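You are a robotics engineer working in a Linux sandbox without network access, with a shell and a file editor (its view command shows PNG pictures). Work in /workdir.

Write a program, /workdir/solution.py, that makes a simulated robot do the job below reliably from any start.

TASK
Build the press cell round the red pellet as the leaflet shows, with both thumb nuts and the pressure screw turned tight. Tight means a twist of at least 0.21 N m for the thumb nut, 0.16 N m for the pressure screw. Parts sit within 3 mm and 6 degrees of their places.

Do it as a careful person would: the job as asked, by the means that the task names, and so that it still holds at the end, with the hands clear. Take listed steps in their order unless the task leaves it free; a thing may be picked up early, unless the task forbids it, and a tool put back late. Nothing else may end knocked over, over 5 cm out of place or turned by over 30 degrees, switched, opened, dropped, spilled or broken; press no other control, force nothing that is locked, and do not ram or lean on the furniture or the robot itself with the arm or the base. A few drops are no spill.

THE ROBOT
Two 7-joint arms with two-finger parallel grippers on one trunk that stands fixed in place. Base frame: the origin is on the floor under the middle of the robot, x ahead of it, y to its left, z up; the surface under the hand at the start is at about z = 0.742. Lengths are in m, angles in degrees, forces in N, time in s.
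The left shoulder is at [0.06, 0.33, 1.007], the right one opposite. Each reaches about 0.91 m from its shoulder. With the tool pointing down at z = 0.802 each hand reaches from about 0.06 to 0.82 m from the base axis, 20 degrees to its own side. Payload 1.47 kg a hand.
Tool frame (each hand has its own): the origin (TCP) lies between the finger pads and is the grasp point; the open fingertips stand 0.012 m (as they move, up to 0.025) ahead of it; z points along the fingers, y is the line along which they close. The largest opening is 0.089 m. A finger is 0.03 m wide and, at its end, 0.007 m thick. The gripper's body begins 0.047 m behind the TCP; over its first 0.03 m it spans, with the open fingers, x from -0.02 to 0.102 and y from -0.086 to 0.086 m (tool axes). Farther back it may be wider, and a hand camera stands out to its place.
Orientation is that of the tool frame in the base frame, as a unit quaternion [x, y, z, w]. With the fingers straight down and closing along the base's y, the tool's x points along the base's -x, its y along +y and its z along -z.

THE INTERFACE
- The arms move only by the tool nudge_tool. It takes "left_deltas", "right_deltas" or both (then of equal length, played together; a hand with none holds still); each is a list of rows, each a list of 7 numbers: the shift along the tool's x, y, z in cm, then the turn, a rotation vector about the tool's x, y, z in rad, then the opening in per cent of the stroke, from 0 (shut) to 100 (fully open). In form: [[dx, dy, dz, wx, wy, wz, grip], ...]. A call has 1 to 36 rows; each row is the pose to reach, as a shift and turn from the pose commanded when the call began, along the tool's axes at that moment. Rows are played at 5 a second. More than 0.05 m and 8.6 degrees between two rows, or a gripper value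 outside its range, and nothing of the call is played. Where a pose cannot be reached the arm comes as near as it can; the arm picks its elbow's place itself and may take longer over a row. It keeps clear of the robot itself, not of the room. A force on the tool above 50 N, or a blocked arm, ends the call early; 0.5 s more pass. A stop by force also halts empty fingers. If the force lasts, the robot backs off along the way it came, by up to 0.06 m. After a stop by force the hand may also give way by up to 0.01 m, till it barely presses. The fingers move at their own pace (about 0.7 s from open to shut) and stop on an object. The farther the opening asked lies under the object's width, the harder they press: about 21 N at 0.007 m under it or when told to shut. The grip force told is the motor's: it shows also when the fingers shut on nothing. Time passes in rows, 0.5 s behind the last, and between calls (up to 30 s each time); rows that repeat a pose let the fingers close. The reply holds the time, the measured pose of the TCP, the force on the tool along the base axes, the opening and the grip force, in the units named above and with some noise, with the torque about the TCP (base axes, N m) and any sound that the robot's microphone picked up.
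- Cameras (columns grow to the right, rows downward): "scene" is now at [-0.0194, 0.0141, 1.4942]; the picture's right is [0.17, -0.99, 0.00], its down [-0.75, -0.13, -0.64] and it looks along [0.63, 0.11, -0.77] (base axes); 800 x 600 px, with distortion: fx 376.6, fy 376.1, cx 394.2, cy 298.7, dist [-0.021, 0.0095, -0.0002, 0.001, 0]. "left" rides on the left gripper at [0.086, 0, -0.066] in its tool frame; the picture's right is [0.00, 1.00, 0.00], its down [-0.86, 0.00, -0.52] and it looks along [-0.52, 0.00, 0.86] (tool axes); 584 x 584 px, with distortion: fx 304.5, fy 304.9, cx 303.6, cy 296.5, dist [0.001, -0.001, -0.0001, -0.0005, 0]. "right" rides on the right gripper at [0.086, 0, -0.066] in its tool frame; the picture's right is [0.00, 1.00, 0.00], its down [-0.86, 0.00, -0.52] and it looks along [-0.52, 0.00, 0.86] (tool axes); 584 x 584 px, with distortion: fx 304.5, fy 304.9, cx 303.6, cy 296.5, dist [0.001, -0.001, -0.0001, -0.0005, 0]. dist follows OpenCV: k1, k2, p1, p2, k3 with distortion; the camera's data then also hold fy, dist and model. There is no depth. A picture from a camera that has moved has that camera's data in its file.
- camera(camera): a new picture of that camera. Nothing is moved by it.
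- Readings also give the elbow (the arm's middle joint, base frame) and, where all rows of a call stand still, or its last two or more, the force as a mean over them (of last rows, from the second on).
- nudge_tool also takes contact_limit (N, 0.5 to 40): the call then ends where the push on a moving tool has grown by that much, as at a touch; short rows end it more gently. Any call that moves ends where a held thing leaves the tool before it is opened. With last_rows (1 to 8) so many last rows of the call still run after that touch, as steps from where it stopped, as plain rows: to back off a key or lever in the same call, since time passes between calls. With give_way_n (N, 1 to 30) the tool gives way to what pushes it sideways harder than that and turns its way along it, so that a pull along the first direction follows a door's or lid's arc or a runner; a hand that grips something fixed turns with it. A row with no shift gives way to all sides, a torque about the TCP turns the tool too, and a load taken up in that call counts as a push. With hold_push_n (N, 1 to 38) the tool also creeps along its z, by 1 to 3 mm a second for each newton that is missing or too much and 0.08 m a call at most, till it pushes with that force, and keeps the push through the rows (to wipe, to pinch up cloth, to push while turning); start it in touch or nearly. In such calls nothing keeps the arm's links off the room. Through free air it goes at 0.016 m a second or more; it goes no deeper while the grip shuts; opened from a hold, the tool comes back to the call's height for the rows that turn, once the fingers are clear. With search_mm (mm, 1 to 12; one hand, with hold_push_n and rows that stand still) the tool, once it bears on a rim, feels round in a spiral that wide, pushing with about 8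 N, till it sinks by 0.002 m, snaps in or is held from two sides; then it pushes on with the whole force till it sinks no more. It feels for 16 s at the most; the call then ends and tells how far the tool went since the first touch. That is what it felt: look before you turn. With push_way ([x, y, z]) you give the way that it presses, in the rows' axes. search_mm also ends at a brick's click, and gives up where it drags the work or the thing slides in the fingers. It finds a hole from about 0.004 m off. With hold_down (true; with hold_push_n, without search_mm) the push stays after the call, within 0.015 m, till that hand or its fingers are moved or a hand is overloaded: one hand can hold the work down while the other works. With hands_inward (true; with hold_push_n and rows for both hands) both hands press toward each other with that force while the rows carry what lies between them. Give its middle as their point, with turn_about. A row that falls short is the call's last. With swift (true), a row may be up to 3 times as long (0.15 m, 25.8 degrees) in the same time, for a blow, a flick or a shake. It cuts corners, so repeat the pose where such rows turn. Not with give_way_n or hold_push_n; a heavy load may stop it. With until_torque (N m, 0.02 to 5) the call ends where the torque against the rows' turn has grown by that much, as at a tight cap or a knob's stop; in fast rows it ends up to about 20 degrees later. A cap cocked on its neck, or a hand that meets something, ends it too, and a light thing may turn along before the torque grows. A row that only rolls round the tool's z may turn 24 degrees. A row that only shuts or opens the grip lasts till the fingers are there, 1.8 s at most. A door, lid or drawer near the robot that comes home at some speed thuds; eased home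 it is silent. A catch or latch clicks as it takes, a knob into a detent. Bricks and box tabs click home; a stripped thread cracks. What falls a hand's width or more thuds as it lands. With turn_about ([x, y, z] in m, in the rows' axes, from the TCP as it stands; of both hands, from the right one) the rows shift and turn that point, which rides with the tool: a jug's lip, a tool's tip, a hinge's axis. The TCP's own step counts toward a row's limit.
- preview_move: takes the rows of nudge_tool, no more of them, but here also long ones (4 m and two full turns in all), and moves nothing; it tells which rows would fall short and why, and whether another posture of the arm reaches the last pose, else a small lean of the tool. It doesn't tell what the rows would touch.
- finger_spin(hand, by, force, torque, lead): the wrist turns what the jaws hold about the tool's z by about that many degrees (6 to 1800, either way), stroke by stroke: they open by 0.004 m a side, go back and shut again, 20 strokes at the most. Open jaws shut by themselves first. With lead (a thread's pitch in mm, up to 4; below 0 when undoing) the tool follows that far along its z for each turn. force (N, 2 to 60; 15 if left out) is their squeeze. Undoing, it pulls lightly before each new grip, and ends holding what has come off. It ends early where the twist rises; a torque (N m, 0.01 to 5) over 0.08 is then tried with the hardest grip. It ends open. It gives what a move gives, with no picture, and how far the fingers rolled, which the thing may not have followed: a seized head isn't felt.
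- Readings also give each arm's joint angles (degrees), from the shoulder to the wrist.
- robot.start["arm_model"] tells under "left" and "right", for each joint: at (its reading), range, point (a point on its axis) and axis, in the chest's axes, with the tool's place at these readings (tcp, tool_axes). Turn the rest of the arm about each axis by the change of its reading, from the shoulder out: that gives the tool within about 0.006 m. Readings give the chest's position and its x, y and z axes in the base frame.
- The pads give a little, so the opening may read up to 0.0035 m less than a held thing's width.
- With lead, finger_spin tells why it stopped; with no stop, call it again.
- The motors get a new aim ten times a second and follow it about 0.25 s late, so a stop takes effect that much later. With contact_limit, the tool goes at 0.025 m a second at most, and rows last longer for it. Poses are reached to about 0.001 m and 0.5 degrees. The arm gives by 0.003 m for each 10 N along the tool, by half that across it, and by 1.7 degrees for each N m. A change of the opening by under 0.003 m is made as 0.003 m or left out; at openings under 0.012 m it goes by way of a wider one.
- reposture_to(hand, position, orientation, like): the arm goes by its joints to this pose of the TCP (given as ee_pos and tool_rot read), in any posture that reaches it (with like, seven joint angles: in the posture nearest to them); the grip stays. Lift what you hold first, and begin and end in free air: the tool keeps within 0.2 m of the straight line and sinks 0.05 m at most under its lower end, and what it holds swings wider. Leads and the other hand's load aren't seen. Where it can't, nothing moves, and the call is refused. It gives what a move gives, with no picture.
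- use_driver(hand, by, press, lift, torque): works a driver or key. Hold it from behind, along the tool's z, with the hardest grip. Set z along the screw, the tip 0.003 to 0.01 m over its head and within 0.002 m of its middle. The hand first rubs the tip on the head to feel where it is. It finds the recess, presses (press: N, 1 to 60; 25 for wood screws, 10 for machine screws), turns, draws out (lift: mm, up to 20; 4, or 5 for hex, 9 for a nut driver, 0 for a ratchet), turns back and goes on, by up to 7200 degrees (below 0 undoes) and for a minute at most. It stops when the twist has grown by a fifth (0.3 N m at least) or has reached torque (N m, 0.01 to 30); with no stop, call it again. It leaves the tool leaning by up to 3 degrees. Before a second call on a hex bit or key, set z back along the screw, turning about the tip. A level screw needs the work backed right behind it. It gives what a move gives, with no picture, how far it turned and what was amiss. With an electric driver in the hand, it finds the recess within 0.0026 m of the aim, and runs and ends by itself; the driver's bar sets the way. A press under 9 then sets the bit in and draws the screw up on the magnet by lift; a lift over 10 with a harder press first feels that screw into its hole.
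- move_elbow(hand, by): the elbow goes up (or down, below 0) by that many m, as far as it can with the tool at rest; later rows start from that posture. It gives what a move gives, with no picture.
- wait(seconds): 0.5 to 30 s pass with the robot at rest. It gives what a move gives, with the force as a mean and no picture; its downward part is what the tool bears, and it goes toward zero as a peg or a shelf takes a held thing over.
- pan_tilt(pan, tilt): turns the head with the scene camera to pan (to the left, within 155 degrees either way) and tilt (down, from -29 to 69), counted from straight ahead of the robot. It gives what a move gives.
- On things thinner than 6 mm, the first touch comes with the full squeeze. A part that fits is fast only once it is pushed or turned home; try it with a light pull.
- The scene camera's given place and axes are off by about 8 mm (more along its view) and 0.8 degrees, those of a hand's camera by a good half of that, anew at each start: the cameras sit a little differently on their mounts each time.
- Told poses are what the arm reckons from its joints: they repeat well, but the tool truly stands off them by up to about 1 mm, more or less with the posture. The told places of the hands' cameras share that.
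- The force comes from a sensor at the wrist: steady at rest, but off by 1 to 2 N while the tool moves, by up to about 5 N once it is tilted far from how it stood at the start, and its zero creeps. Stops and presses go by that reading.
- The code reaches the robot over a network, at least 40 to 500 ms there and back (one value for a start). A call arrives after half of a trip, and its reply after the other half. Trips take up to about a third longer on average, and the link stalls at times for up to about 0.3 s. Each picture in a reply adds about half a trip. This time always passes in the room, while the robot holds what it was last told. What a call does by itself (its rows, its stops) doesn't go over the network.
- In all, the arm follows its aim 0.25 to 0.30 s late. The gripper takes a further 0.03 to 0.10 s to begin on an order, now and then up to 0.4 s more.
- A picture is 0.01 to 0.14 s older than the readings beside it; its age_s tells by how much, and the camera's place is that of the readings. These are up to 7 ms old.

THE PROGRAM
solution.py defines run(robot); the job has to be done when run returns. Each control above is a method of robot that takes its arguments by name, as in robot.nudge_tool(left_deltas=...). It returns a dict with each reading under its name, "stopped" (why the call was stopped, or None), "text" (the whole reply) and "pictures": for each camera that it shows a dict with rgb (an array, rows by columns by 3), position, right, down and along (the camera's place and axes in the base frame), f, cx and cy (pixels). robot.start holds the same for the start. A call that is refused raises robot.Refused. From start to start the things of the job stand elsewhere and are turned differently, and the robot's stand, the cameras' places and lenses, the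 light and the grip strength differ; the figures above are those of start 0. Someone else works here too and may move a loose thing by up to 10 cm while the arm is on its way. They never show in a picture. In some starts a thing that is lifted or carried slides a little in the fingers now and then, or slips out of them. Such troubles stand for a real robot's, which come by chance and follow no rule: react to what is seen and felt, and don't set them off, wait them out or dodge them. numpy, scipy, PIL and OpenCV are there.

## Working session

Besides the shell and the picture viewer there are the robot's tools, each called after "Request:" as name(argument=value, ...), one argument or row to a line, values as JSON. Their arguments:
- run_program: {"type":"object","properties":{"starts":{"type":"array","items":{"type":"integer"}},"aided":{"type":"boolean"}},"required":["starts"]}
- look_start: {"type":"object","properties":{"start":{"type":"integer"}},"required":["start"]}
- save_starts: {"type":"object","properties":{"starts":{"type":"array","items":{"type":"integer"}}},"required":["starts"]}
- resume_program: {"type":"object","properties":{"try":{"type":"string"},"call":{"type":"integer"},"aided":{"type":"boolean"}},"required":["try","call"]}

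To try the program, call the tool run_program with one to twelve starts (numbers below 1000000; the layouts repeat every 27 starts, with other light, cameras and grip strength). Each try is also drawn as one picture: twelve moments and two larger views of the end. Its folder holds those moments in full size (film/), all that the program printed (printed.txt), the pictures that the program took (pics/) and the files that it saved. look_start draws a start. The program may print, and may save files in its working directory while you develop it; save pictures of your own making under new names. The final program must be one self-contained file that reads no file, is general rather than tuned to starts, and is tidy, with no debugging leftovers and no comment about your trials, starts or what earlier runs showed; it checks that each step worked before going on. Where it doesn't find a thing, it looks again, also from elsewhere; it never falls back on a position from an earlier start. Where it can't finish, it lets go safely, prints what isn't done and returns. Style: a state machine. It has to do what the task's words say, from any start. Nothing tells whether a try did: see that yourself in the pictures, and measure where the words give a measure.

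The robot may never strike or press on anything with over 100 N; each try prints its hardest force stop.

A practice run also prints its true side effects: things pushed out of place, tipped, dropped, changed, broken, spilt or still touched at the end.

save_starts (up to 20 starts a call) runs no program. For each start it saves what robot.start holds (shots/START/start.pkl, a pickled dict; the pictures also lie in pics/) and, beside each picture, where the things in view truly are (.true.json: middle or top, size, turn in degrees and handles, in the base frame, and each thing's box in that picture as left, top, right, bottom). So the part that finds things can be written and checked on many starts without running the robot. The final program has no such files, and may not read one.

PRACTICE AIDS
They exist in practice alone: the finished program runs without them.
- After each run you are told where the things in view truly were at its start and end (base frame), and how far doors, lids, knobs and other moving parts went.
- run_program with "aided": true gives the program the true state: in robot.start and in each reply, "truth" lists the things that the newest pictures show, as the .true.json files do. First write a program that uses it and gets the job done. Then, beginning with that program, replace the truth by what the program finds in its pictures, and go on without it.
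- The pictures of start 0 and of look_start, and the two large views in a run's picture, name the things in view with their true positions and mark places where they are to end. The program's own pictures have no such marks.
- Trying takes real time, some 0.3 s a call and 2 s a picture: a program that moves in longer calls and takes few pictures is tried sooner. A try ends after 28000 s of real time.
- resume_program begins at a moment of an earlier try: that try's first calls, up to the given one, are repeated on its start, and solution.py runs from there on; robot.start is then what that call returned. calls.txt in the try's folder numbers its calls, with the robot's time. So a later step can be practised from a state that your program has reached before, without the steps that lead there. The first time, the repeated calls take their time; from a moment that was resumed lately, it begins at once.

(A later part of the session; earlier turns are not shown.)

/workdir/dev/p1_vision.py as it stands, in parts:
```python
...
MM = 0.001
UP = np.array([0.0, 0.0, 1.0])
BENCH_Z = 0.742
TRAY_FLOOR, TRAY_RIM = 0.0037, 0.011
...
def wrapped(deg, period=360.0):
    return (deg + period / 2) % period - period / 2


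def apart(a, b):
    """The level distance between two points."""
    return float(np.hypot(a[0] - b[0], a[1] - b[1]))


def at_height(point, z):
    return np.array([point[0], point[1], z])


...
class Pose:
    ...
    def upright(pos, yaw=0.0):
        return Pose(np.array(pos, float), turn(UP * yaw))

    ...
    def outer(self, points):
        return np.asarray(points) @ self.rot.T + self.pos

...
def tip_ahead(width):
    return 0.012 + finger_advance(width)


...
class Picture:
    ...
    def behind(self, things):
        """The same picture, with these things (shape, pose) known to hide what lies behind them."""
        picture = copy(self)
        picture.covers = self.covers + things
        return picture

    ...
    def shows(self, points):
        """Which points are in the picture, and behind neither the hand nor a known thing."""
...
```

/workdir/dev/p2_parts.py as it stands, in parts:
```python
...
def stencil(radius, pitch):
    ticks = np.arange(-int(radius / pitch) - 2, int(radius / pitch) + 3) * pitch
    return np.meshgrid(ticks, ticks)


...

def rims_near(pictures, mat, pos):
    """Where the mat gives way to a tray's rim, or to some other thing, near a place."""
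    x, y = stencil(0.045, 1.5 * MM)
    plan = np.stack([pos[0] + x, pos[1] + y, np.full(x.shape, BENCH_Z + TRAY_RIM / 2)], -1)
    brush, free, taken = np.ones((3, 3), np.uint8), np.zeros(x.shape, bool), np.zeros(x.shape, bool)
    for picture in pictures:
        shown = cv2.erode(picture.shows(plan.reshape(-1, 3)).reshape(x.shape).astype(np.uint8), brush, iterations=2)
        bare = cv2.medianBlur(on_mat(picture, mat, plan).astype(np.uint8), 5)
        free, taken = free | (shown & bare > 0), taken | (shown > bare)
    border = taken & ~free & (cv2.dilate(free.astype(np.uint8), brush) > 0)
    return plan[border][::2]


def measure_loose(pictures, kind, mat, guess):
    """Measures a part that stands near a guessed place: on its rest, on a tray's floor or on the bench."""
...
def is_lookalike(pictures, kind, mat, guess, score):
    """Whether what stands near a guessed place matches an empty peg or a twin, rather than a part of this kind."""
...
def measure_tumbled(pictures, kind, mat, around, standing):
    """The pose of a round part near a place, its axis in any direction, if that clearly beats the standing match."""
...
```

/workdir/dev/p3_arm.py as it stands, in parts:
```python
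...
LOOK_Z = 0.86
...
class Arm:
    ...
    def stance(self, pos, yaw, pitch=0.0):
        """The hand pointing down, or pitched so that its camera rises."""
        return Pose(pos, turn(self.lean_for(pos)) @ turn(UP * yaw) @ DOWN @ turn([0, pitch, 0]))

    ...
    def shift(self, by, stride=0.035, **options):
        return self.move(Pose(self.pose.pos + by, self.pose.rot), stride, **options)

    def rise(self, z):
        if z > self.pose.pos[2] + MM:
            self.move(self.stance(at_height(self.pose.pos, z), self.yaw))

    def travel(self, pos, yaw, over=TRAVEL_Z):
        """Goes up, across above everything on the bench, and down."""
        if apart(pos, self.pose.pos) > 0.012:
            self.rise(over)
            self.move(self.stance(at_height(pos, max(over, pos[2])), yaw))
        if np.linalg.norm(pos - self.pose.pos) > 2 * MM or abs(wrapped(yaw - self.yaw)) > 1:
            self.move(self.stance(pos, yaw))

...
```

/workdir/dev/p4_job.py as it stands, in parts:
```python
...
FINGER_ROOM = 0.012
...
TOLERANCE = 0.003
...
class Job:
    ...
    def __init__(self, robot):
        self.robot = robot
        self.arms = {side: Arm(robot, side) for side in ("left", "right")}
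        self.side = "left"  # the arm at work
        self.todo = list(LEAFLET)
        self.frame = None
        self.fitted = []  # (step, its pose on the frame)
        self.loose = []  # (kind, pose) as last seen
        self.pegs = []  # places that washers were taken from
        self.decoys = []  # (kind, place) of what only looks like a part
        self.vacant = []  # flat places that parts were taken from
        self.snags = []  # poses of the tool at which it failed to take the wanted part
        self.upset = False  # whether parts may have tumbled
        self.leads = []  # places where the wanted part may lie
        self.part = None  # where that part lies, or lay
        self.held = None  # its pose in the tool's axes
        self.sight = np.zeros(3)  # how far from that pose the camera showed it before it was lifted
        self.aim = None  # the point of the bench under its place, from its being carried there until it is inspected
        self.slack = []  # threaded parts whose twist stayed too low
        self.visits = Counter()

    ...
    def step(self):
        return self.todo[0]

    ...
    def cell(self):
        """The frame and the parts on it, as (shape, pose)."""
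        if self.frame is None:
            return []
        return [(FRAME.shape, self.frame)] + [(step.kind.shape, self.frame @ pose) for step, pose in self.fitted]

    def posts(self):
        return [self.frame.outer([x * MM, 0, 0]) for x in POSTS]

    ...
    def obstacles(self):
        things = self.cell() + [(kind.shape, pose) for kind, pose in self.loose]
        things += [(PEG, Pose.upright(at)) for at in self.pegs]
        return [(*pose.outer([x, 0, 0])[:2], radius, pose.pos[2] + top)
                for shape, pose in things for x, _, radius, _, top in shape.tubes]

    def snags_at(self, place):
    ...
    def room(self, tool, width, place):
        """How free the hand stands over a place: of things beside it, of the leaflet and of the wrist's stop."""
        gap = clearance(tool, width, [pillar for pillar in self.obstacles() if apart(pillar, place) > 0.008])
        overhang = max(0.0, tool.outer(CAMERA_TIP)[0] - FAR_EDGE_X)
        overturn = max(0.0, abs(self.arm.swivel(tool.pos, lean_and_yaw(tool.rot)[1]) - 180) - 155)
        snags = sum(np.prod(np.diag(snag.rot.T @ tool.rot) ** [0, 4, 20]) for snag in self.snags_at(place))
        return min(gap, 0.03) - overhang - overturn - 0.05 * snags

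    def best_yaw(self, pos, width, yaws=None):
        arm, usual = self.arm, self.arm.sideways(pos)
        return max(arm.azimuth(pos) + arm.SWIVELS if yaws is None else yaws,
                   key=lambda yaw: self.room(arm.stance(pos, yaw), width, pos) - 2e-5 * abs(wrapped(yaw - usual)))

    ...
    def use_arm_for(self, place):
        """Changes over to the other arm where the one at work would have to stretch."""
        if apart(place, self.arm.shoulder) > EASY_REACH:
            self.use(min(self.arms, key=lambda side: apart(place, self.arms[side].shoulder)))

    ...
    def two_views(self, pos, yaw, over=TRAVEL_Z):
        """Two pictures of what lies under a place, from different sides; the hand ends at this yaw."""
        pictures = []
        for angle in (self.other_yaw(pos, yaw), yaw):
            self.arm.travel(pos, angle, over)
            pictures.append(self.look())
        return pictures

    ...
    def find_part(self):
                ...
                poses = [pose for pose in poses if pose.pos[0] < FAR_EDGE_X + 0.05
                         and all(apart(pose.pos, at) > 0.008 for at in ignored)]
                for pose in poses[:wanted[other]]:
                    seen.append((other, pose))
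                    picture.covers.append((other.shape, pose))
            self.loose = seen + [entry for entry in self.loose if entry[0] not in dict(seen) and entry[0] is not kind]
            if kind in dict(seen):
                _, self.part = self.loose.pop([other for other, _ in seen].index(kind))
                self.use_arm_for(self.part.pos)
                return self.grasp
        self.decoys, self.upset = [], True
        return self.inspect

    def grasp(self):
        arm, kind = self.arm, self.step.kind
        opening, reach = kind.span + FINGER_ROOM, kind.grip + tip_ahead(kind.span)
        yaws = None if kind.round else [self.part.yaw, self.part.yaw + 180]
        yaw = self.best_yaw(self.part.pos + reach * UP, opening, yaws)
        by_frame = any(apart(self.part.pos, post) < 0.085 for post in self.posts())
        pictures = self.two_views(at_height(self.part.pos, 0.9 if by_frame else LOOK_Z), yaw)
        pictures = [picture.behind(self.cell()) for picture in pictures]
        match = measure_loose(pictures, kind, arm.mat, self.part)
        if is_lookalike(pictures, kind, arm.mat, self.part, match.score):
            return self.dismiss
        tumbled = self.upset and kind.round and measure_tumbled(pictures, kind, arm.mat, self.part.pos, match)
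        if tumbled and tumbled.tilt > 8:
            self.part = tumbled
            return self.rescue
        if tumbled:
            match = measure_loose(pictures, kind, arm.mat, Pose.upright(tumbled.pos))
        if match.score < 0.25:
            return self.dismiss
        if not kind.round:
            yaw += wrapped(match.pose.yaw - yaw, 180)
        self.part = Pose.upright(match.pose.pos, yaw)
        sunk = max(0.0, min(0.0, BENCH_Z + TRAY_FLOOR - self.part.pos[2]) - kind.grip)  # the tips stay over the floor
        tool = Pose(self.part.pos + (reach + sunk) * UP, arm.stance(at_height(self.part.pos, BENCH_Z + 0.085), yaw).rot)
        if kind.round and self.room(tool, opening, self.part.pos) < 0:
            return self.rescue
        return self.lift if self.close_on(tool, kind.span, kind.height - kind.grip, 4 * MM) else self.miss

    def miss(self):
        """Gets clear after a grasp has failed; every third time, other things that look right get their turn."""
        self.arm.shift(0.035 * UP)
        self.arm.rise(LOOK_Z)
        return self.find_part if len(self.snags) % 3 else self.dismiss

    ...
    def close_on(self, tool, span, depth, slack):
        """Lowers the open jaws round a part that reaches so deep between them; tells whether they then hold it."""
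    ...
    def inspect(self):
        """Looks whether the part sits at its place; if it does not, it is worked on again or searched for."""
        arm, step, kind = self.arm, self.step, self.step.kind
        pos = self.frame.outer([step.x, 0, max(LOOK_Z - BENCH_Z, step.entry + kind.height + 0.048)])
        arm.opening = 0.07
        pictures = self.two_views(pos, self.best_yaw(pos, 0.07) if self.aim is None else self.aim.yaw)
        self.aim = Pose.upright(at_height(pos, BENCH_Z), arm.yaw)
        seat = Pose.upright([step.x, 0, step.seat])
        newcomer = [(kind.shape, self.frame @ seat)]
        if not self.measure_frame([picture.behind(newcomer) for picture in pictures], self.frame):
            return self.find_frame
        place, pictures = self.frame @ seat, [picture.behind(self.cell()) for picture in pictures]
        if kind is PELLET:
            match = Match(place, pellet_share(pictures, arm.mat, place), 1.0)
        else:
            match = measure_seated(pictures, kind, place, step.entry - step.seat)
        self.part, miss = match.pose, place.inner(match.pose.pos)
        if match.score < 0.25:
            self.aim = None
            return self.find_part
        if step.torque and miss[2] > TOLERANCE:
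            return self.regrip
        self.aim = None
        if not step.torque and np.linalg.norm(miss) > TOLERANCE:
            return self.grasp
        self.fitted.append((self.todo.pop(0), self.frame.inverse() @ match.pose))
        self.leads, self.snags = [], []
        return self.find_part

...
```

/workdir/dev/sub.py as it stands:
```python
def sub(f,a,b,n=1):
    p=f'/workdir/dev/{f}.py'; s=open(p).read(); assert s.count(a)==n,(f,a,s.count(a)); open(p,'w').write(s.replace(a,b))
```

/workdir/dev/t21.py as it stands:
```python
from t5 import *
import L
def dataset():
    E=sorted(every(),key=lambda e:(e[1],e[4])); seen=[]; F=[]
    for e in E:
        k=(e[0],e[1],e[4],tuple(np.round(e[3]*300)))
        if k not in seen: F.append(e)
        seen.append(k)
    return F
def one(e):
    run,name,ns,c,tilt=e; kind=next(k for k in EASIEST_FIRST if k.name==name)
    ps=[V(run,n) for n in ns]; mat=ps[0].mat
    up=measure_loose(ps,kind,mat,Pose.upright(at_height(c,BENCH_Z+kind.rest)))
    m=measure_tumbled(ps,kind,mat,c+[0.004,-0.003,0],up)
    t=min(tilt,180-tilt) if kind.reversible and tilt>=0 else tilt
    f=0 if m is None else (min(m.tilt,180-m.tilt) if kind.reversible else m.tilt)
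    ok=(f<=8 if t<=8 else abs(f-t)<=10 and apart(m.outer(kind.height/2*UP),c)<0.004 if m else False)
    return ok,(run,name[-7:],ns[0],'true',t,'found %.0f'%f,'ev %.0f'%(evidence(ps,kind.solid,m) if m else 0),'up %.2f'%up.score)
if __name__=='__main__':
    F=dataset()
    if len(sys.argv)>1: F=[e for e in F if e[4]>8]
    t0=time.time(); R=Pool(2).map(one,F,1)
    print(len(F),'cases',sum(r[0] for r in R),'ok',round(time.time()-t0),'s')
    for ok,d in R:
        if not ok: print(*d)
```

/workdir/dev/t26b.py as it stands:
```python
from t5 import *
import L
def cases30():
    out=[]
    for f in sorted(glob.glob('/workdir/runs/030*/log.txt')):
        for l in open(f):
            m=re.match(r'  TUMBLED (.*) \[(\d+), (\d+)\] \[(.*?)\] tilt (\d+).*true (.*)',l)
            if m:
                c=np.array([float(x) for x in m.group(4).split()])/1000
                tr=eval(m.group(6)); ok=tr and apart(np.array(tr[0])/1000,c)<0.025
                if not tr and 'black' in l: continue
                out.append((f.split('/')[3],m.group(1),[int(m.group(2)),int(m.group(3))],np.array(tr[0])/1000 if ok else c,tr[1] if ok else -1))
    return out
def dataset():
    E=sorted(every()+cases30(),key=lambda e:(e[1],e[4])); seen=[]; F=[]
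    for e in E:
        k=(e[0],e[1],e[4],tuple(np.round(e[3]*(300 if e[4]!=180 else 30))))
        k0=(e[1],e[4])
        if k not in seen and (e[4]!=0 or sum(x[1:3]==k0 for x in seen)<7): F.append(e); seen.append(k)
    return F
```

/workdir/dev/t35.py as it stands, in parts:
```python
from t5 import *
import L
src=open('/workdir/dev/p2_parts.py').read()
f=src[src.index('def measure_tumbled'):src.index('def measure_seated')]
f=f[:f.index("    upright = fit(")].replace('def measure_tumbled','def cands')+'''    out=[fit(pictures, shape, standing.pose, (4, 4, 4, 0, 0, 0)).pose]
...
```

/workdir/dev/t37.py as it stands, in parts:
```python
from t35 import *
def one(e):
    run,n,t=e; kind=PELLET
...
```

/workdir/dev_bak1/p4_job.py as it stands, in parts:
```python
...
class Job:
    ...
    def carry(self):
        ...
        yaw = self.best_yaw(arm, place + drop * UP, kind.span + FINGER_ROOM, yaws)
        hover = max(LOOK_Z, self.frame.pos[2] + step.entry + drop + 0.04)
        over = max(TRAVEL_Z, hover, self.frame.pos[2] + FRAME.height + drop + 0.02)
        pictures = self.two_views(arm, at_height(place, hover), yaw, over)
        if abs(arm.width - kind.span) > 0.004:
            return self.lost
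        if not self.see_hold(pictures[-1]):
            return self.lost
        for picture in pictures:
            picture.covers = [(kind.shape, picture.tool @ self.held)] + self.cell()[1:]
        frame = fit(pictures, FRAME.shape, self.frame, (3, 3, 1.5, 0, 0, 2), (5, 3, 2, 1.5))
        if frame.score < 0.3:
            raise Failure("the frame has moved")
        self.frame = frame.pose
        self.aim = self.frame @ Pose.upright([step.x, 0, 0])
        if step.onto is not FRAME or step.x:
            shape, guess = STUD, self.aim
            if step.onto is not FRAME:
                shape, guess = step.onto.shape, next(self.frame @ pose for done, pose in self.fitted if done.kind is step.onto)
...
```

```bash
cd /workdir; cat dev/p3_arm.py; cat dev/p9_dev.py; cat dev/e_force4.py
```

```text
# -------------------------------------------------------------------- the arms

DOWN = np.diag([-1.0, 1.0, -1.0])
TRAVEL_Z = 0.935
LOOK_Z = 0.86
BODY_BOXES = np.array([(-22, 22, -80, 80, -150, -47), (0, 104, -18, 18, -150, -47),
                       (-120, 50, -60, 60, -300, -190)]) * MM
CAMERA_TIP = np.array([104, 0, -47]) * MM
FINGERTIPS = np.array([(-15, 0, 24), (15, 0, 24), (0, 0, -20)]) * MM
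TRIMS = (np.array(list(product(*[(0, -1, 1, -2, 2)] * 3, *[(0, -1, 1)] * 3)))
         * np.repeat([MM, np.radians(0.5)], 3))
STILL = Pose.upright([0, 0, 0])


class Slipped(Exception):
    """The jaws no longer hold their load."""


def lean_and_yaw(rot):
    """A tool's orientation as a yaw about the vertical, then a lean (a rotation vector)."""
    axis = np.cross(-UP, rot[:, 2])
    sine = np.linalg.norm(axis)
    lean = axis * np.degrees(np.arctan2(sine, -rot[2, 2])) / max(sine, 1e-9)
    return lean, bearing(-turn(-lean) @ rot[:, 0])


def clearance(tool, width, obstacles):
    """The least level gap between the hand and upright cylinders (x, y, radius, top)."""
    boxes, gap = np.array([*hand_boxes(width), *BODY_BOXES]), np.inf
    for x, y, radius, top in obstacles:
        axis = tool.inner([(x, y, z) for z in np.linspace(BENCH_Z, top, 8)])
        nearest = tool.outer(axis[:, None].clip(boxes[:, 0::2], boxes[:, 1::2]))
        spans = np.hypot(*(nearest[nearest[..., 2] < top + 0.003, :2] - [x, y]).T)
        gap = min(gap, spans.min(initial=np.inf) - radius)
    return gap


class Arm:
    """One arm with its hand and camera.

    The hand's yaw is counted as a swivel from the arm's own direction, where
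    the wrist has its stop; moves never turn it through there.
    """
    SPAN = 0.637
    HAND = (0.076, 0.247)  # how far the TCP lies outward of and under the wrist
    SWIVELS = np.arange(30, 331, 3)
    POSTURE = [25, 10, 0, 120, 0, 60, -90]

    def __init__(self, robot, side):
        self.robot, self.side = robot, side
        self.sign = 1 if side == "left" else -1
        self.shoulder = np.array([0.06, 0.33 * self.sign, 1.007])
        self.home = np.array([0.46, 0.33 * self.sign, 0.97])
        self.mount, self.mat, self.opening = CAMERA_MOUNT, None, STROKE
        self.load = None  # the width of what the jaws hold
        self.note(robot.start)

    def note(self, reply):
        self.reply = reply
        self.pose = Pose(np.array(self.reading("ee_pos")), Rotation.from_quat(self.reading("tool_rot")).as_matrix())
        self.width, self.twist = self.reading("grip_width"), self.reading("ft_torque")[2]
        if self.load and self.width < self.load - 3 * MM:
            self.load = None
            raise Slipped
        return reply

    def reading(self, name):
        return self.reply[f"{self.side}_{name}"]

    @property
    def yaw(self):
        return lean_and_yaw(self.pose.rot)[1]

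    def azimuth(self, pos):
        return bearing(pos - self.shoulder)

    def swivel(self, pos, yaw):
        return (yaw - self.azimuth(pos)) % 360

    def sideways(self, pos, swivel=90):
        """A yaw with the camera on the side toward the other arm."""
        return self.azimuth(pos) + self.sign * swivel

    def overreach(self, pos, lean):
        """By how much the arm is too short for the hand to stand at a place with this lean."""
        wrist = pos + turn(lean) @ (self.HAND[1] * UP - self.HAND[0] * heading(self.azimuth(pos)))
        return max(0.0, np.linalg.norm(wrist - self.shoulder) - self.SPAN)

    def lean_for(self, pos):
        """The least outward lean, as a rotation vector, with which the hand reaches a place."""
        leans = np.outer(range(30), np.cross(heading(self.azimuth(pos)), UP))
        return next((lean for lean in leans if not self.overreach(pos, lean)), leans[-1])

    def stance(self, pos, yaw, pitch=0.0):
        """The hand pointing down, or pitched so that its camera rises."""
        return Pose(pos, turn(self.lean_for(pos)) @ turn(UP * yaw) @ DOWN @ turn([0, pitch, 0]))

    def play(self, steps, **options):
        """Plays poses given in the tool's axes; tells why they were stopped, if they were."""
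        rows = [[*map(float, 100 * step.pos), *map(float, Rotation.from_matrix(step.rot).as_rotvec()),
                 float(np.clip(100 * self.opening / STROKE, 0, 100))] for step in steps]
        return self.note(self.robot.nudge_tool(**{self.side + "_deltas": rows}, **options))["stopped"]

    def move(self, goal, stride=0.035, **options):
        """Goes straight to a pose, starting and stopping softly."""
        while True:
            ends = []
            for pose in (self.pose, goal):
                lean, yaw = lean_and_yaw(pose.rot)
                ends.append(np.r_[pose.pos, lean, self.swivel(pose.pos, yaw)])
            change = ends[1] - ends[0]
            angle = np.linalg.norm(change[3:6]) + abs(change[6]) + 150 * apart(goal.pos, self.pose.pos)
            count = int(np.ceil(1.3 * max(np.linalg.norm(change[:3]) / stride, angle / 7.5, 0.1)))
            shares = np.arange(1, count + 1) / count
            shares -= 0.3 * np.sin(2 * np.pi * shares) / (2 * np.pi)
            path = [Pose(at[:3], turn(at[3:6]) @ turn(UP * (at[6] + self.azimuth(at[:3]))) @ DOWN)
                    for at in ends[0] + shares[:36, None] * change]
            stopped = self.play([self.pose.inverse() @ pose for pose in path], **options)
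            if stopped or count <= 36 or np.linalg.norm(self.pose.pos - path[-1].pos) > 0.02:
                return stopped

    def settle(self, goal, marks=FINGERTIPS):
        """Goes to a pose, then trims it for the marks (points in the tool's axes) to stand right.

        The arm moves in whole steps along and about the base's axes, so a
        slight lean serves as the fine adjustment.  Tells whether it got there.
        """
        self.move(goal)
        for slack in (0.2 * MM, 0.45 * MM):
            levers = marks @ self.pose.rot.T
            misses = (self.pose.pos + levers - goal.outer(marks)
                      + TRIMS[:, None, :3] + np.cross(TRIMS[:, None, 3:], levers))
            skews = Rotation.from_matrix(self.pose.rot @ goal.rot.T).as_rotvec() + TRIMS[:, 3:]
            costs = (((misses * [1, 1, 0.3]) ** 2).sum(2).mean(1) + ((0.025 * skews) ** 2).sum(1)
                     + slack ** 2 * TRIMS.any(1))
            trim = TRIMS[np.argmin(costs)]
            if not trim.any():
                break
            local = trim.reshape(2, 3) @ self.pose.rot
            self.play([Pose(local[0], turn(np.degrees(local[1])))] * 2)
        return np.linalg.norm(self.pose.pos - goal.pos) < 2.5 * MM

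    def shift(self, by, stride=0.035, **options):
        return self.move(Pose(self.pose.pos + by, self.pose.rot), stride, **options)

    def rise(self, z):
        if z > self.pose.pos[2] + MM:
            self.move(self.stance(at_height(self.pose.pos, z), self.yaw))

    def travel(self, pos, yaw, over=TRAVEL_Z):
        """Goes up, across above everything on the bench, and down."""
        if apart(pos, self.pose.pos) > 0.012:
            self.rise(over)
            self.move(self.stance(at_height(pos, max(over, pos[2])), yaw))
        if np.linalg.norm(pos - self.pose.pos) > 2 * MM or abs(wrapped(yaw - self.yaw)) > 1:
            self.move(self.stance(pos, yaw))

    def feel(self, by, limit=3.0, pace=1.0 * MM):
        """Moves slowly until it touches something; tells whether it did."""
        count = int(np.clip(np.linalg.norm(by) / pace, 2, 36))
        way = self.pose.rot.T @ by
        return bool(self.play([Pose.upright(way * (i + 1) / count) for i in range(count)], contact_limit=limit))

    def jaws(self, opening):
        self.opening, self.load = min(opening, STROKE), None
        self.play([STILL] * 3)

    def take(self, span):
        """Shuts the jaws; tells whether they hold something of that width."""
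        self.jaws(0)
        if abs(self.width - span) < 2.5 * MM:
            self.load = self.width
        return self.load is not None

    def roll(self, degrees, rows):
        self.play([Pose.upright([0, 0, 0], degrees * (i + 1) / rows) for i in range(rows)])

    def spin(self, degrees, torque, pitch):
        """Runs a thread along, stroke by stroke; tells whether the twist rose to the torque, and how far it turned."""
        self.load = None
        reply = self.note(self.robot.finger_spin(hand=self.side, by=float(degrees), force=20, torque=torque,
                                                 lead=float(pitch / MM)))
        self.opening = self.width
        return "torque asked" in (reply["stopped"] or ""), abs(reply.get("fingers rolled", degrees))

    def look(self):
        shot = self.robot.camera(camera=self.side)["pictures"][self.side]
        return Picture(shot, self.pose.pos, self.width, self.mount)

    def take_posture(self):
        """Goes home in the posture from which the whole bench is reached smoothly."""
        goal = self.stance(self.home, self.sideways(self.home))
        self.note(self.robot.reposture_to(hand=self.side, position=goal.pos.tolist(), like=self.POSTURE,
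                                          orientation=Rotation.from_matrix(goal.rot).as_quat().tolist()))

    def park(self):
        aside = self.home + [-0.03, 0.09 * self.sign, 0]
        self.travel(aside, self.sideways(aside))

    def calibrate_camera(self):
        """Tells whether the fingers' outline was found."""
        pictures = []
        for opening in (STROKE, 0.05, 0.02):
            self.jaws(opening)
            pictures.append(self.look())
        self.jaws(STROKE)
        self.mount, share = calibrate(pictures)
        self.mat = mat_tint(pictures)
        return share > 0.65


# ===================== DEV ONLY =====================
import pickle as _pk, sys as _sys, time as _time, traceback as _tb
np.set_printoptions(suppress=True, linewidth=250)
_S = dict(n=0, calls=0, job=None, t=0)
def _log(*a):
    with open('log.txt', 'a') as f: f.write(' '.join(str(x) for x in a) + '\n')
def _mm(v, d=1): return np.round(1000 * np.asarray(v), d)
class _Robot:
    def __init__(s, r): s._r = r; s.start = r.start; s.Refused = r.Refused
    def __getattr__(s, name):
        f = getattr(s._r, name)
        def call(**kw):
            r = f(**kw); _S['calls'] += 1; _S['t'] = r.get('t', _S['t'])
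            if 'truth' in r: _S['truth'] = r['truth']
            if name == 'camera': return r
            side = kw.get('hand') or ('left' if 'left_deltas' in kw else 'right')
            rows = kw.get(side + '_deltas'); opts = {k: v for k, v in kw.items() if 'deltas' not in k and k not in ('hand', 'orientation', 'like')}
            if side + '_ee_pos' not in r: return r
            rot = Rotation.from_quat(r[side + '_tool_rot']).as_matrix(); lean, yaw = lean_and_yaw(rot)
            _log(f"    c{_S['calls']} t{r['t']:.0f} {side[0]} {name if not rows else len(rows)}", opts or '', _mm(r[side + '_ee_pos']), f"yaw{yaw:.1f}", np.round(lean[:2], 1), 'F', r[side + '_contact_force'], 'Mz', r[side + '_ft_torque'][2], 'w', round(1000 * r[side + '_grip_width'], 1), r[side + '_grip_force'], 'j', np.round(r[side + '_joint angles']).astype(int).tolist() if len(rows or []) > 8 or not rows else '', (r['stopped'] or '').split(';')[0].replace('the force on the tool changed by as much as was asked','touch'))
            for l in r['text'].split('\n'):
                if not any(l.startswith(k) for k in ('t:', 'left_', 'right_', 'chest', 'head', 'truth')) and l.strip() and 'joints allow' not in l and 'changed by as much' not in l and 'commanded pose now' not in l: _log('      |', l[:400])
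            return r
        return call
_look = Arm.look
def _look2(s):
    cam = s.robot.camera; got = {}
    def spy(**kw):
        r = cam(**kw); got['shot'] = r['pictures'][s.side]; return r
    s.robot.camera = spy
    try: p = _look(s)
    finally: del s.robot.camera
    _S['n'] += 1; p.n = _S['n']
    shot = dict(got['shot']); shot['rgb'] = cv2.imencode('.png', shot['rgb'])[1]
    _pk.dump((shot, s.pose.pos, s.width, s.mount.pos, s.mount.rot, s.mat, s.side, _S.get('truth')), open(f"v{p.n:03d}.pkl", 'wb'))
    _log(f"    pic {p.n} (c{_S['calls']})")
    return p
Arm.look = _look2
def _name(shape): return next((k.name for k in globals().values() if isinstance(k, Kind) and k.shape is shape), 'other')
_fit = fit
def fit(pictures, shape, guess, spread, *a, **k):
    m = _fit(pictures, shape, guess, spread, *a, **k)
    if _sys._getframe(1).f_code.co_name not in ('spot', 'measure_held', 'match', '<genexpr>'):
        d = guess.inverse() @ m.pose
        _log('  FIT', _name(shape), [p.n for p in pictures], _mm(m.pose.pos), f'yaw{m.pose.yaw:.1f} tilt{m.pose.tilt:.1f}', 'd', _mm(d.pos), np.round(Rotation.from_matrix(d.rot).as_rotvec(degrees=True), 1), f'score {m.score:.2f} share {m.share:.2f}')
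    return m
_spot = spot
def spot(picture, kind, *a, **k):
    f = _spot(picture, kind, *a, **k); _log('  SPOT', kind.name, [_mm(p.pos[:2], 0).astype(int).tolist() for p in f]); return f
_cal = calibrate
def calibrate(ps):
    m, q = _cal(ps); _log('  CAL', _mm(m.pos - CAMERA_MOUNT.pos), round(q, 2)); return m, q
def _wrap(name):
    f = getattr(Job, name)
    def g(s, *a):
        _log(f"{name.upper()} {s.todo[0].kind.name if s.todo else ''} c{_S['calls']} t{_S['t']:.0f}", *a)
        try: _pk.dump(_freeze(s), open(f"s{_S['calls']:04d}_{name}.pkl", 'wb'))
        except Exception as e: _log('freeze failed', e)
        if STOP_AT and (name, len(LEAFLET) - len(s.todo)) == STOP_AT: raise SystemExit
        if name == 'give_up': _log(_tb.format_exc())
        r = f(s, *a)
        if s.held is not None and name == 'lift': _log('  held', _mm(s.held.pos), np.round(Rotation.from_matrix(s.held.rot @ DOWN).as_rotvec(degrees=True), 1))
        return r
    g.__name__ = name; setattr(Job, name, g)
def _enc(v):
    if isinstance(v, Pose): return {'P': (v.pos, v.rot)}
    if isinstance(v, Step): return {'S': LEAFLET.index(v)}
    if isinstance(v, Kind): return {'K': v.name}
    if isinstance(v, (list, tuple)): return type(v)(_enc(x) for x in v)
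    return v
def _dec(v):
    if type(v) is dict and len(v) == 1:
        if 'P' in v: return Pose(*v['P'])
        if 'S' in v: return LEAFLET[v['S']]
        if 'K' in v: return next(k for k in globals().values() if isinstance(k, Kind) and k.name == v['K'])
    if isinstance(v, (list, tuple)): return type(v)(_dec(x) for x in v)
    return v
def _freeze(j):
    return ({k: _enc(v) for k, v in j.__dict__.items() if k not in ('robot', 'arms', 'visits')}, {s: {k: _enc(getattr(a, k)) for k in ('mount', 'mat', 'opening', 'load')} for s, a in j.arms.items()})
_mh = measure_held
def measure_held(p, kind, held):
    m = _mh(p, kind, held); h = p.tool.inverse() @ m.pose
    tr = _S.get('truth'); tr = (tr['things'] if isinstance(tr, dict) else tr) or []
    tt = [(_mm(p.tool.inner(t['centre']) + [0, 0, t['size'][2] / 2]), t['tilt']) for t in tr if kind.name in t['name'] and np.linalg.norm(t['centre'] - p.tool.pos) < 0.055]
    _log('  HOLD', kind.name, p.n, 'was', _mm(held.pos), 'moved', _mm(h.pos - held.pos), 'lean %.1f->%.1f' % (lean_of(held), lean_of(h)), 'score %.2f' % m.score, 'true', *tt)
    return m
_ms = measure_seated
def measure_seated(ps, kind, place, rise):
    m = _ms(ps, kind, place, rise)
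    _log('  SEATED', kind.name, [p.n for p in ps], _mm(m.pose.pos), f'yaw{m.pose.yaw:.1f}', 'miss', _mm(place.inner(m.pose.pos)), f'score {m.score:.2f} share {m.share:.2f}')
    return m
def _true(kind, near):
    tr = _S.get('truth'); tr = (tr['things'] if isinstance(tr, dict) else tr) or []
    c = [t for t in tr if kind.name in t['name']]
    if not c: return None
    t = min(c, key=lambda t: apart(t['centre'], near)); return _mm(t['centre']).tolist(), t['tilt']
_mt = measure_tumbled
def measure_tumbled(ps, kind, mat, around, standing):
    m = _mt(ps, kind, mat, around, standing)
    if m: _log('  TUMBLED', kind.name, [p.n for p in ps], _mm(m.outer(kind.height / 2 * UP)), f'tilt {m.tilt:.0f} toward {bearing(m.rot[:, 2]):.0f} score {evidence(ps, kind.solid, m):.0f}', 'true', _true(kind, around))
    else: _log('  TUMBLED', kind.name, [p.n for p in ps], _mm(standing.pose.pos), f'tilt 0 toward 0 score 0', 'true', _true(kind, around))
    return m
_ml = measure_loose
def measure_loose(ps, kind, mat, guess):
    m = _ml(ps, kind, mat, guess)
    _log('  LOOSE', kind.name, [p.n for p in ps], _mm(m.pose.pos), f'yaw{m.pose.yaw:.1f} score {m.score:.2f}', 'true', _true(kind, guess.pos))
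    return m
_sc = spot_colour
def spot_colour(picture, kind, *a, **k):
    f = _sc(picture, kind, *a, **k); _log('  BLOBS', kind.name, [_mm(p.pos[:2], 0).astype(int).tolist() for p in f]); return f
_ps = pellet_share
def pellet_share(*a):
    v = _ps(*a); _log('  SEATED red pellet share %.2f' % v); return v
_co = Job.close_on
def _co2(s, tool, span, *a):
    _log('  ROOM', s.step.kind.name, '%.1f' % (1000 * s.room(tool, span + FINGER_ROOM, s.part.outer(s.step.kind.waist * UP))), 'slide %.1f' % (1000 * tool.inner(s.part.outer(s.step.kind.waist * UP))[0]))
    return _co(s, tool, span, *a)
Job.close_on = _co2
_feel = Arm.feel
def _feel2(s, *a, **k):
    j = _S['job']; inseat = _sys._getframe(1).f_code.co_name == 'seat'
    if inseat: e0 = _mm(j.aim.inner((s.pose @ j.held).pos)[:2])
    r = _feel(s, *a, **k)
    if inseat:
        P = j.aim.inverse() @ s.pose @ j.held
        _log('  TRY', j.step.kind.name, 'off', e0, _mm(P.pos[:2]), 'yaw %.1f tilt %.1f' % (P.yaw, P.tilt), 'touch', r, 'h %.1f' % (1000 * j.height()), 'stop', round(1000 * j.step.stop, 1))
    return r
Arm.feel = _feel2
for _n in STATES:
    if hasattr(Job, _n): _wrap(_n)
def run(robot):
    job = _S['job'] = Job(_Robot(robot)); t0 = _time.process_time()
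    if RESUME:
        name, (d, arms) = RESUME[0], _pk.loads(RESUME[1])
        job.__dict__.update({k: _dec(v) for k, v in d.items()})
        for s, a in arms.items(): job.arms[s].__dict__.update({k: _dec(v) for k, v in a.items()})
        job.prepare = getattr(job, name)
    try:
        if EXPERIMENT: EXPERIMENT(job)
        else: job.run()
    except SystemExit: pass
    except Exception: _log(_tb.format_exc()); print(_tb.format_exc()[-600:])
    _log('END', _S['calls'], 'calls', _S['n'], 'pics', 't', _S['t'], 'cpu', round(_time.process_time() - t0))

_carry = Job.carry
_rng = None; _drops = Counter()
NDROP = {PELLET: 7, WASHER: 2, SCREW: 2}
def carry(s):
    global _rng
    if _rng is None: _rng = np.random.default_rng(int(abs(s.robot.start['left_ee_pos'][0]) * 1e4) + int(abs(s.robot.start['right_ee_pos'][1]) * 1e8))
    kind, arm = s.step.kind, s.arm
    if _drops[len(s.todo)] < NDROP.get(kind, 0) and arm.pose.pos[2] < 0.86 and s.aim is None:
        _drops[len(s.todo)] += 1; s.visits.clear(); s.snags = []
        h = _rng.uniform(0.0, 0.10); tilt = _rng.uniform(0, 30) if kind is not PELLET else _rng.uniform(20, 60)
        if kind is PELLET: h = 0.03 + 0.3 * h
        arm.shift(h * UP); arm.move(arm.pose @ Pose(np.zeros(3), turn([0, tilt, 0])))
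        arm.jaws(kind.span + 0.006); arm.move(arm.stance(at_height(arm.pose.pos, 0.935), arm.yaw))
        _log('FORCED drop', kind.name, round(h * 1000), round(tilt))
        raise Slipped
    return _carry(s)
Job.carry = carry
```

```bash
cd /workdir/dev; python3 - <<'E'
s=open('t37.py').read()
C='''from t5 import *
C=[('034_start59',71,90),('034_start62',65,90),('034_start62',69,90),('034_start62',72,90),('034_start62',88,90),('031_start47',55,90),('031_start47',58,90),('033_start58',55,90),
 ('033_start55',58,0),('033_start55',61,0),('033_start55',67,0),('033_start55',70,0),('034_start59',63,0),('034_start60',59,0),('034_start61',59,0),('034_start62',80,0),('034_start60',119,-1),('034_start60',155,-1)]
'''
open('t37.py','w').write(s.replace('from t35 import *\n',C))
E
cat L.py | head -30; time python3 t37.py
```

```text
import sys;sys.path.insert(0,'/workdir/dev')
exec(''.join(open(f'/workdir/dev/{f}.py').read() for f in ('p1_vision','p2_parts','p3_arm','p4_job')))
import pickle,time,json,glob,os,re
from mont import mont
np.set_printoptions(suppress=True,linewidth=220,precision=2)
def V(run,n):
    shot,tcp,w,mp,mr,mat,side,truth=pickle.load(open(f'/workdir/runs/{run}/v{n:03d}.pkl','rb'))
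    shot=dict(shot); shot['rgb']=cv2.imdecode(shot['rgb'],1)
    p=Picture(shot,tcp,w,Pose(mp,mr)); p.mat=mat; p.side=side; p.n=n
    p.truth=(truth['things'] if isinstance(truth,dict) else truth) or []
    return p
def mm(v): return np.round(1000*np.asarray(v),1)
def crop(p,at,half=50,k=4,things=(),gamma=0.7):
    u=np.round(p.project(np.array(at))).astype(int)
    im=np.pad(p.rgb,((300,300),(300,300),(0,0)))[u[1]+300-half:u[1]+300+half,u[0]+300-half:u[0]+300+half,::-1]
    im=cv2.resize((255*(im/255.)**gamma).astype(np.uint8),None,fx=k,fy=k,interpolation=cv2.INTER_CUBIC)
    for shape,pose in things:
        pts=pose.outer(shape.outline(pose.inner(p.camera.pos))[0]); pts=pts[p.shows(pts)]
        for q in (p.project(pts)-u+half+0.5)*k-0.5: cv2.circle(im,tuple(np.round(q).astype(int).tolist()),1,(255,0,255),-1)
    return np.ascontiguousarray(im[::-1,::-1])
034_start59 71 true 90 s0.50 tilt 85 toward 74 ev 66
034_start62 65 true 90 s0.53 tilt 91 toward 168 ev 68
034_start62 69 true 90 s0.50 tilt 90 toward 160 ev 68
034_start62 72 true 90 s0.57 tilt 84 toward 161 ev 69
034_start62 88 true 90 s0.50 tilt 85 toward 180 ev 67
031_start47 55 true 90 s0.44 tilt 93 toward 171 ev 94
031_start47 58 true 90 s0.41 tilt 89 toward 174 ev 82
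033_start58 55 true 90 s0.58 none
033_start55 58 true 0 s0.36 none
033_start55 61 true 0 s0.45 none
033_start55 67 true 0 s0.55 none
033_start55 70 true 0 s0.35 none
034_start59 63 true 0 s0.77 none
034_start60 59 true 0 s0.73 none
034_start61 59 true 0 s0.82 none
034_start62 80 true 0 s0.76 none
034_start60 119 true -1 s-0.13 none
034_start60 155 true -1 s-0.23 none
34
33
14
22
0
0
44
33
real	1m0.292s
user	1m21.342s
sys	0m1.320s
```

View /tmp/a.png

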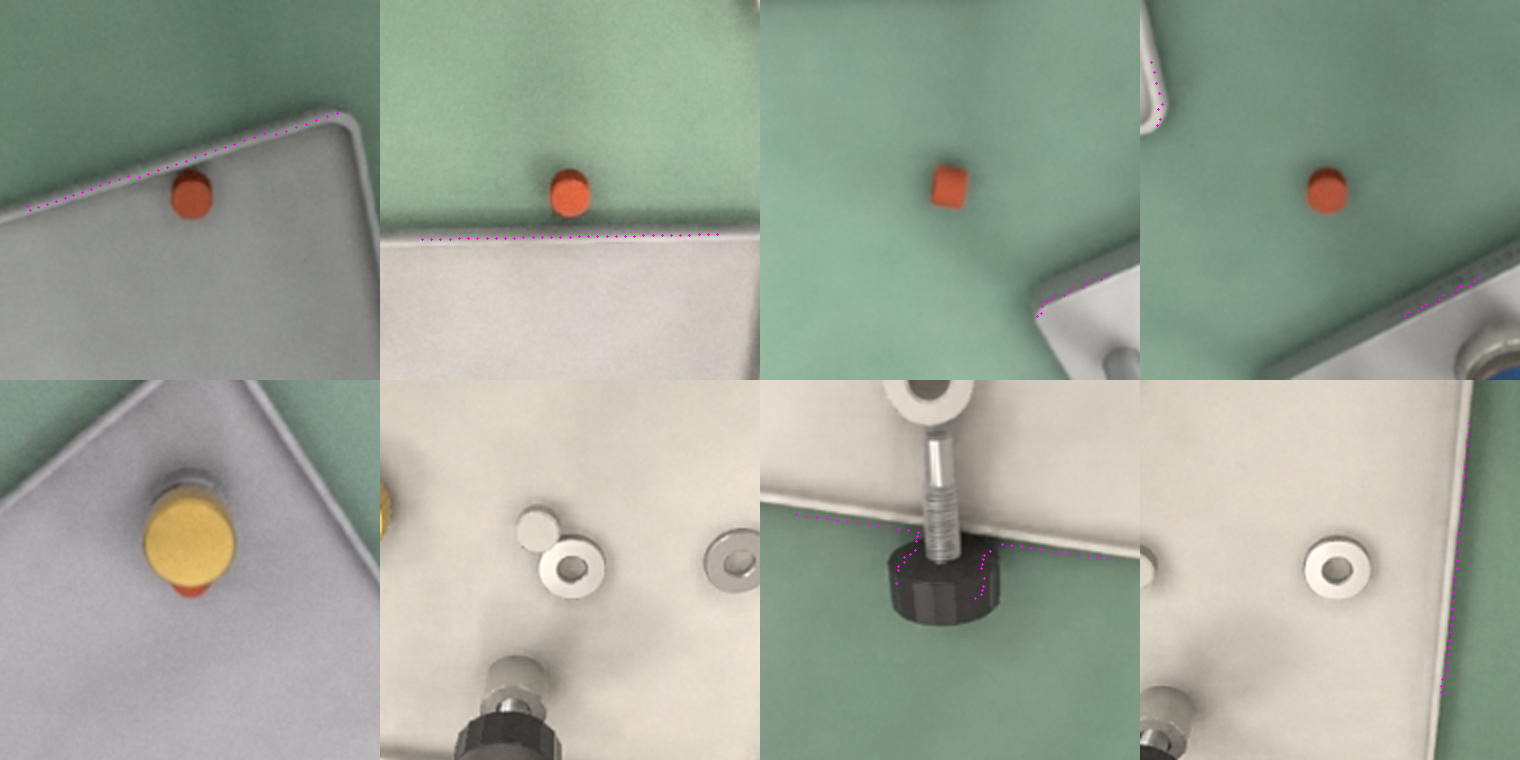

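```bash
cd /workdir/dev; cat t28.py; (timeout 1500 python3 t28.py > /tmp/t28.out 2>&1 &)
```

```text
from t26b import dataset
from t21 import one,Pool,time
if __name__=='__main__':
    F=[e for e in dataset() if '029' not in e[0]]
    t0=time.time(); R=Pool(2).map(one,F,1)
    print(len(F),'cases',sum(r[0] for r in R),'ok',round(time.time()-t0),'s')
    for ok,d in R:
        if not ok: print(*d)
```

```bash
cd /workdir; cat dev/sub.py; cat dev/build.py; python3 - <<'E'
import sys; sys.path.insert(0,'dev')
from sub import sub
s=open('dev/p4_job.py').read()
a=s.index("    def grasp(self):"); b=s.index("    def miss(self):")
new='''    def examine(self):
        """Measures the part from close by, ending with the hand turned as it is to take it."""
        arm, kind = self.arm, self.step.kind
        yaws = None if kind.round else [self.part.yaw, self.part.yaw + 180]
        yaw = self.best_yaw(self.grasp_pose().pos, kind.span + FINGER_ROOM, yaws)
        by_frame = any(apart(self.part.pos, post) < 0.085 for post in self.posts())
        pictures = self.two_views(at_height(self.part.pos, 0.9 if by_frame else LOOK_Z), yaw)
        pictures = [picture.behind(self.cell()) for picture in pictures]
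        match = measure_loose(pictures, kind, arm.mat, self.part)
        if is_lookalike(pictures, kind, arm.mat, self.part, match.score):
            return self.dismiss
        tumbled = self.upset and kind.round and measure_tumbled(pictures, kind, arm.mat, self.part.pos, match)
        if tumbled and tumbled.tilt > 8:
            self.part, self.rims = tumbled, rims_near(pictures, kind, arm.mat, tumbled)
            return self.rescue
        if tumbled:
            match = measure_loose(pictures, kind, arm.mat, Pose.upright(tumbled.pos))
        if match.score < 0.25:
            return self.dismiss
        self.part = Pose.upright(match.pose.pos, yaw if kind.round else yaw + wrapped(match.pose.yaw - yaw, 180))
        if self.upset and kind.round:
            self.rims = rims_near(pictures, kind, arm.mat, self.part)
        return self.grasp

    def grasp_pose(self):
        """Where the tool stands to take the upright part; the fingertips stay over the floor."""
        kind, pos = self.step.kind, self.part.pos
        tips = max(pos[2] + kind.grip, min(pos[2], BENCH_Z + TRAY_FLOOR))
        return Pose(at_height(pos, tips + tip_ahead(kind.span)),
                    self.arm.stance(at_height(pos, BENCH_Z + 0.085), self.part.yaw).rot)

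    def grasp(self):
        arm, kind, tool = self.arm, self.step.kind, self.grasp_pose()
        opening = kind.span + FINGER_ROOM
        if kind.round and self.room(tool, opening, tool.pos) < 0:
            self.part = Pose.upright(self.part.pos, self.best_yaw(tool.pos, opening))
            tool = self.grasp_pose()
            if self.room(tool, opening, tool.pos) < 0:
                return self.rescue
            arm.travel(arm.pose.pos, self.part.yaw)
        return self.lift if self.close_on(tool, kind.span, kind.height - kind.grip, 4 * MM) else self.miss

'''
open('dev/p4_job.py','w').write(s[:a]+new+s[b:])
sub('p4_job','''                self.use_arm_for(self.part.pos)
                return self.grasp''','''                self.use_arm_for(self.part.pos)
                return self.examine''')
sub('p4_job','''        if not step.torque and np.linalg.norm(miss) > TOLERANCE:
            return self.grasp''','''        if not step.torque and np.linalg.norm(miss) > TOLERANCE:
            return self.examine''')
sub('p4_job','''        self.arm.shift(0.035 * UP)
        self.arm.rise(LOOK_Z)
''','''        self.upset = True
        self.arm.shift(0.035 * UP)
        self.arm.rise(LOOK_Z)
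''')
sub('p4_job','''        self.decoys = []  # (kind''','''        self.rims = []  # places on the tray's rim near the wanted part
        self.decoys = []  # (kind''')
sub('p4_job','''        return [(*pose.outer([x, 0, 0])[:2], radius, pose.pos[2] + top)
                for shape, pose in things for x, _, radius, _, top in shape.tubes]
''','''        rims = [(x, y, 4 * MM, BENCH_Z + TRAY_RIM) for x, y, _ in self.rims]
        return rims + [(*pose.outer([x, 0, 0])[:2], radius, pose.pos[2] + top)
                       for shape, pose in things for x, _, radius, _, top in shape.tubes]
''')
sub('p4_job','self.leads, self.snags = [], []','self.leads, self.snags, self.rims = [], [], []')
sub('p2_parts','''def rims_near(pictures, mat, pos):
    """Where the mat gives way to a tray's rim, or to some other thing, near a place."""
    x, y = stencil(0.045, 1.5 * MM)
    plan = np.stack([pos[0] + x, pos[1] + y, np.full(x.shape, BENCH_Z + TRAY_RIM / 2)], -1)
''','''def rims_near(pictures, kind, mat, pose):
    """Where the mat gives way to a tray's rim, or to some other thing, near a part."""
    (x, y), waist = stencil(0.045, 1.5 * MM), pose.outer(kind.waist * UP)
    plan = np.stack([waist[0] + x, waist[1] + y, np.full(x.shape, BENCH_Z + TRAY_RIM / 2)], -1)
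''')
sub('p2_parts','''    for picture in pictures:
        shown = cv2.erode(picture.shows(plan.reshape(-1, 3)).reshape(x.shape).astype(np.uint8), brush, iterations=2)
''','''    for picture in (picture.behind([(kind.solid, pose)]) for picture in pictures):
        shown = cv2.erode(picture.shows(plan.reshape(-1, 3)).reshape(x.shape).astype(np.uint8), brush, iterations=2)
''')
E
grep -n "STATES" dev/*.py | head
```

```text
def sub(f,a,b,n=1):
    p=f'/workdir/dev/{f}.py'; s=open(p).read(); assert s.count(a)==n,(f,a,s.count(a)); open(p,'w').write(s.replace(a,b))
"""build.py [final] [stop=state:index] [resume=runs/X/s0123_state.pkl] [exp=file]"""
import sys,os
a=dict(x.split('=') if '=' in x else (x,1) for x in sys.argv[1:])
s=''.join(open(f'/workdir/dev/{f}.py').read() for f in ('p1_vision','p2_parts','p3_arm','p4_job'))
if 'final' not in a:
    st=a.get('stop'); st=(st.split(':')[0],int(st.split(':')[1])) if st else None
    r=a.get('resume'); r=(os.path.basename(r)[6:-4],open(r,'rb').read()) if r else None
    s+=f"\nSTOP_AT={st!r}\nRESUME={r!r}\nEXPERIMENT=None\nSTATES='run_down lift prepare find_frame draw_frame find_part grasp carry seat search tighten release inspect lost set_down rescue miss review withdraw give_up centre regrip dismiss'.split()\n"
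    s+=open('/workdir/dev/p9_dev.py').read()
    if 'exp' in a: s+=open(a['exp']).read()
open('/workdir/solution.py','w').write(s); compile(s,'solution.py','exec')
dev/build.py:8:    s+=f"\nSTOP_AT={st!r}\nRESUME={r!r}\nEXPERIMENT=None\nSTATES='run_down lift prepare find_frame draw_frame find_part grasp carry seat search tighten release inspect lost set_down rescue miss review withdraw give_up centre regrip dismiss'.split()\n"
dev/p9_dev.py:131:for _n in STATES:
```

```bash
cd /workdir; sed -i 's/find_part grasp carry/find_part examine grasp carry/' dev/build.py; cat dev/story.py dev/per.py; python3 dev/build.py stop=find_part:5 exp=dev/e_force4.py; awk 'length>120{print FILENAME": "FNR}' dev/p[1-4]_*.py
```

```text
import sys,re
# story.py run kindword : one line per grasp attempt after the first drop
on=False; out=[]
for l in open(f'/workdir/runs/{sys.argv[1]}/log.txt'):
    w=sys.argv[2]
    if (l.startswith('FORCED') or l.startswith('LOST')) and w in l:
        on=True
        if l.startswith('FORCED'): out.append('\nDROP '+' '.join(l.split()[-2:]))
    if not on: continue
    m=re.match(r'  LOOSE .*%s.* \[(\d+), \d+\] \[(.*?)\].*score ([-0-9.]+) true (.*)'%w,l)
    if m:
        c=[round(float(x)) for x in m.group(2).split()]; t=eval(m.group(4))
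        s=f'\n  p{m.group(1)} {c[0]},{c[1]} s{m.group(3)} '+(f'(t{t[1]} d{round(((t[0][0]-c[0])**2+(t[0][1]-c[1])**2)**.5)})' if t else '')
        if not out[-1].startswith(' T') : out.append(s)
    m=re.match(r'  TUMBLED .*%s.*tilt (\d+)'%w,l)
    if m and m.group(1)!='0': out.append(' T'+m.group(1))
    m=re.match(r'  ROOM .*%s\D* ([-0-9.]+) slide (.*)'%w,l)
    if m: out.append(f' room{float(m.group(1)):.0f}'+(f' sl{float(m.group(2)):.0f}' if abs(float(m.group(2)))>2 else ''))
    m=re.match(r'(RESCUE|MISS|DISMISS|SET_DOWN|LIFT|SEAT|INSPECT|GIVE_UP) .*%s'%w,l)
    if m: out.append(' '+m.group(1).lower())
print(''.join(out))
import sys,glob,re,collections
for f in sorted(glob.glob(f'/workdir/runs/{sys.argv[1]}*/log.txt')):
    seg=[]; prev=None
    for l in open(f):
        m=re.match(r'([A-Z_]+) ([a-z ]*?) ?c(\d+) t(\d+)',l)
        if m:
            if not seg or seg[-1][0]!=m.group(2): seg.append([m.group(2),int(m.group(3)),collections.Counter()])
            seg[-1][2][m.group(1)]+=1; last=int(m.group(3))
        if l.startswith('FORCED'): seg[-1][2]['FORCED']+=1
        if l.startswith('  TRY'): seg[-1][2]['TRY']+=1
    print(f.split('/')[3],last)
    for a,b in zip(seg,seg[1:]+[[0,last]]):
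        c=a[2]; n=2 if a[0] in ('washer','thumb nut') else 1
        if c['FORCED'] or c['LOST'] or c['GRASP']>n or c['TRY']>4*n or c['SET_DOWN'] or c['CARRY']>n: print('   ',a[0],f'c{a[1]}-{b[1]}',{k.lower():v for k,v in c.items() if k in ('FORCED','LOST','GRASP','RESCUE','MISS','SET_DOWN','DISMISS','TRY','SEAT','GIVE_UP','FIND_FRAME','REGRIP')})
```

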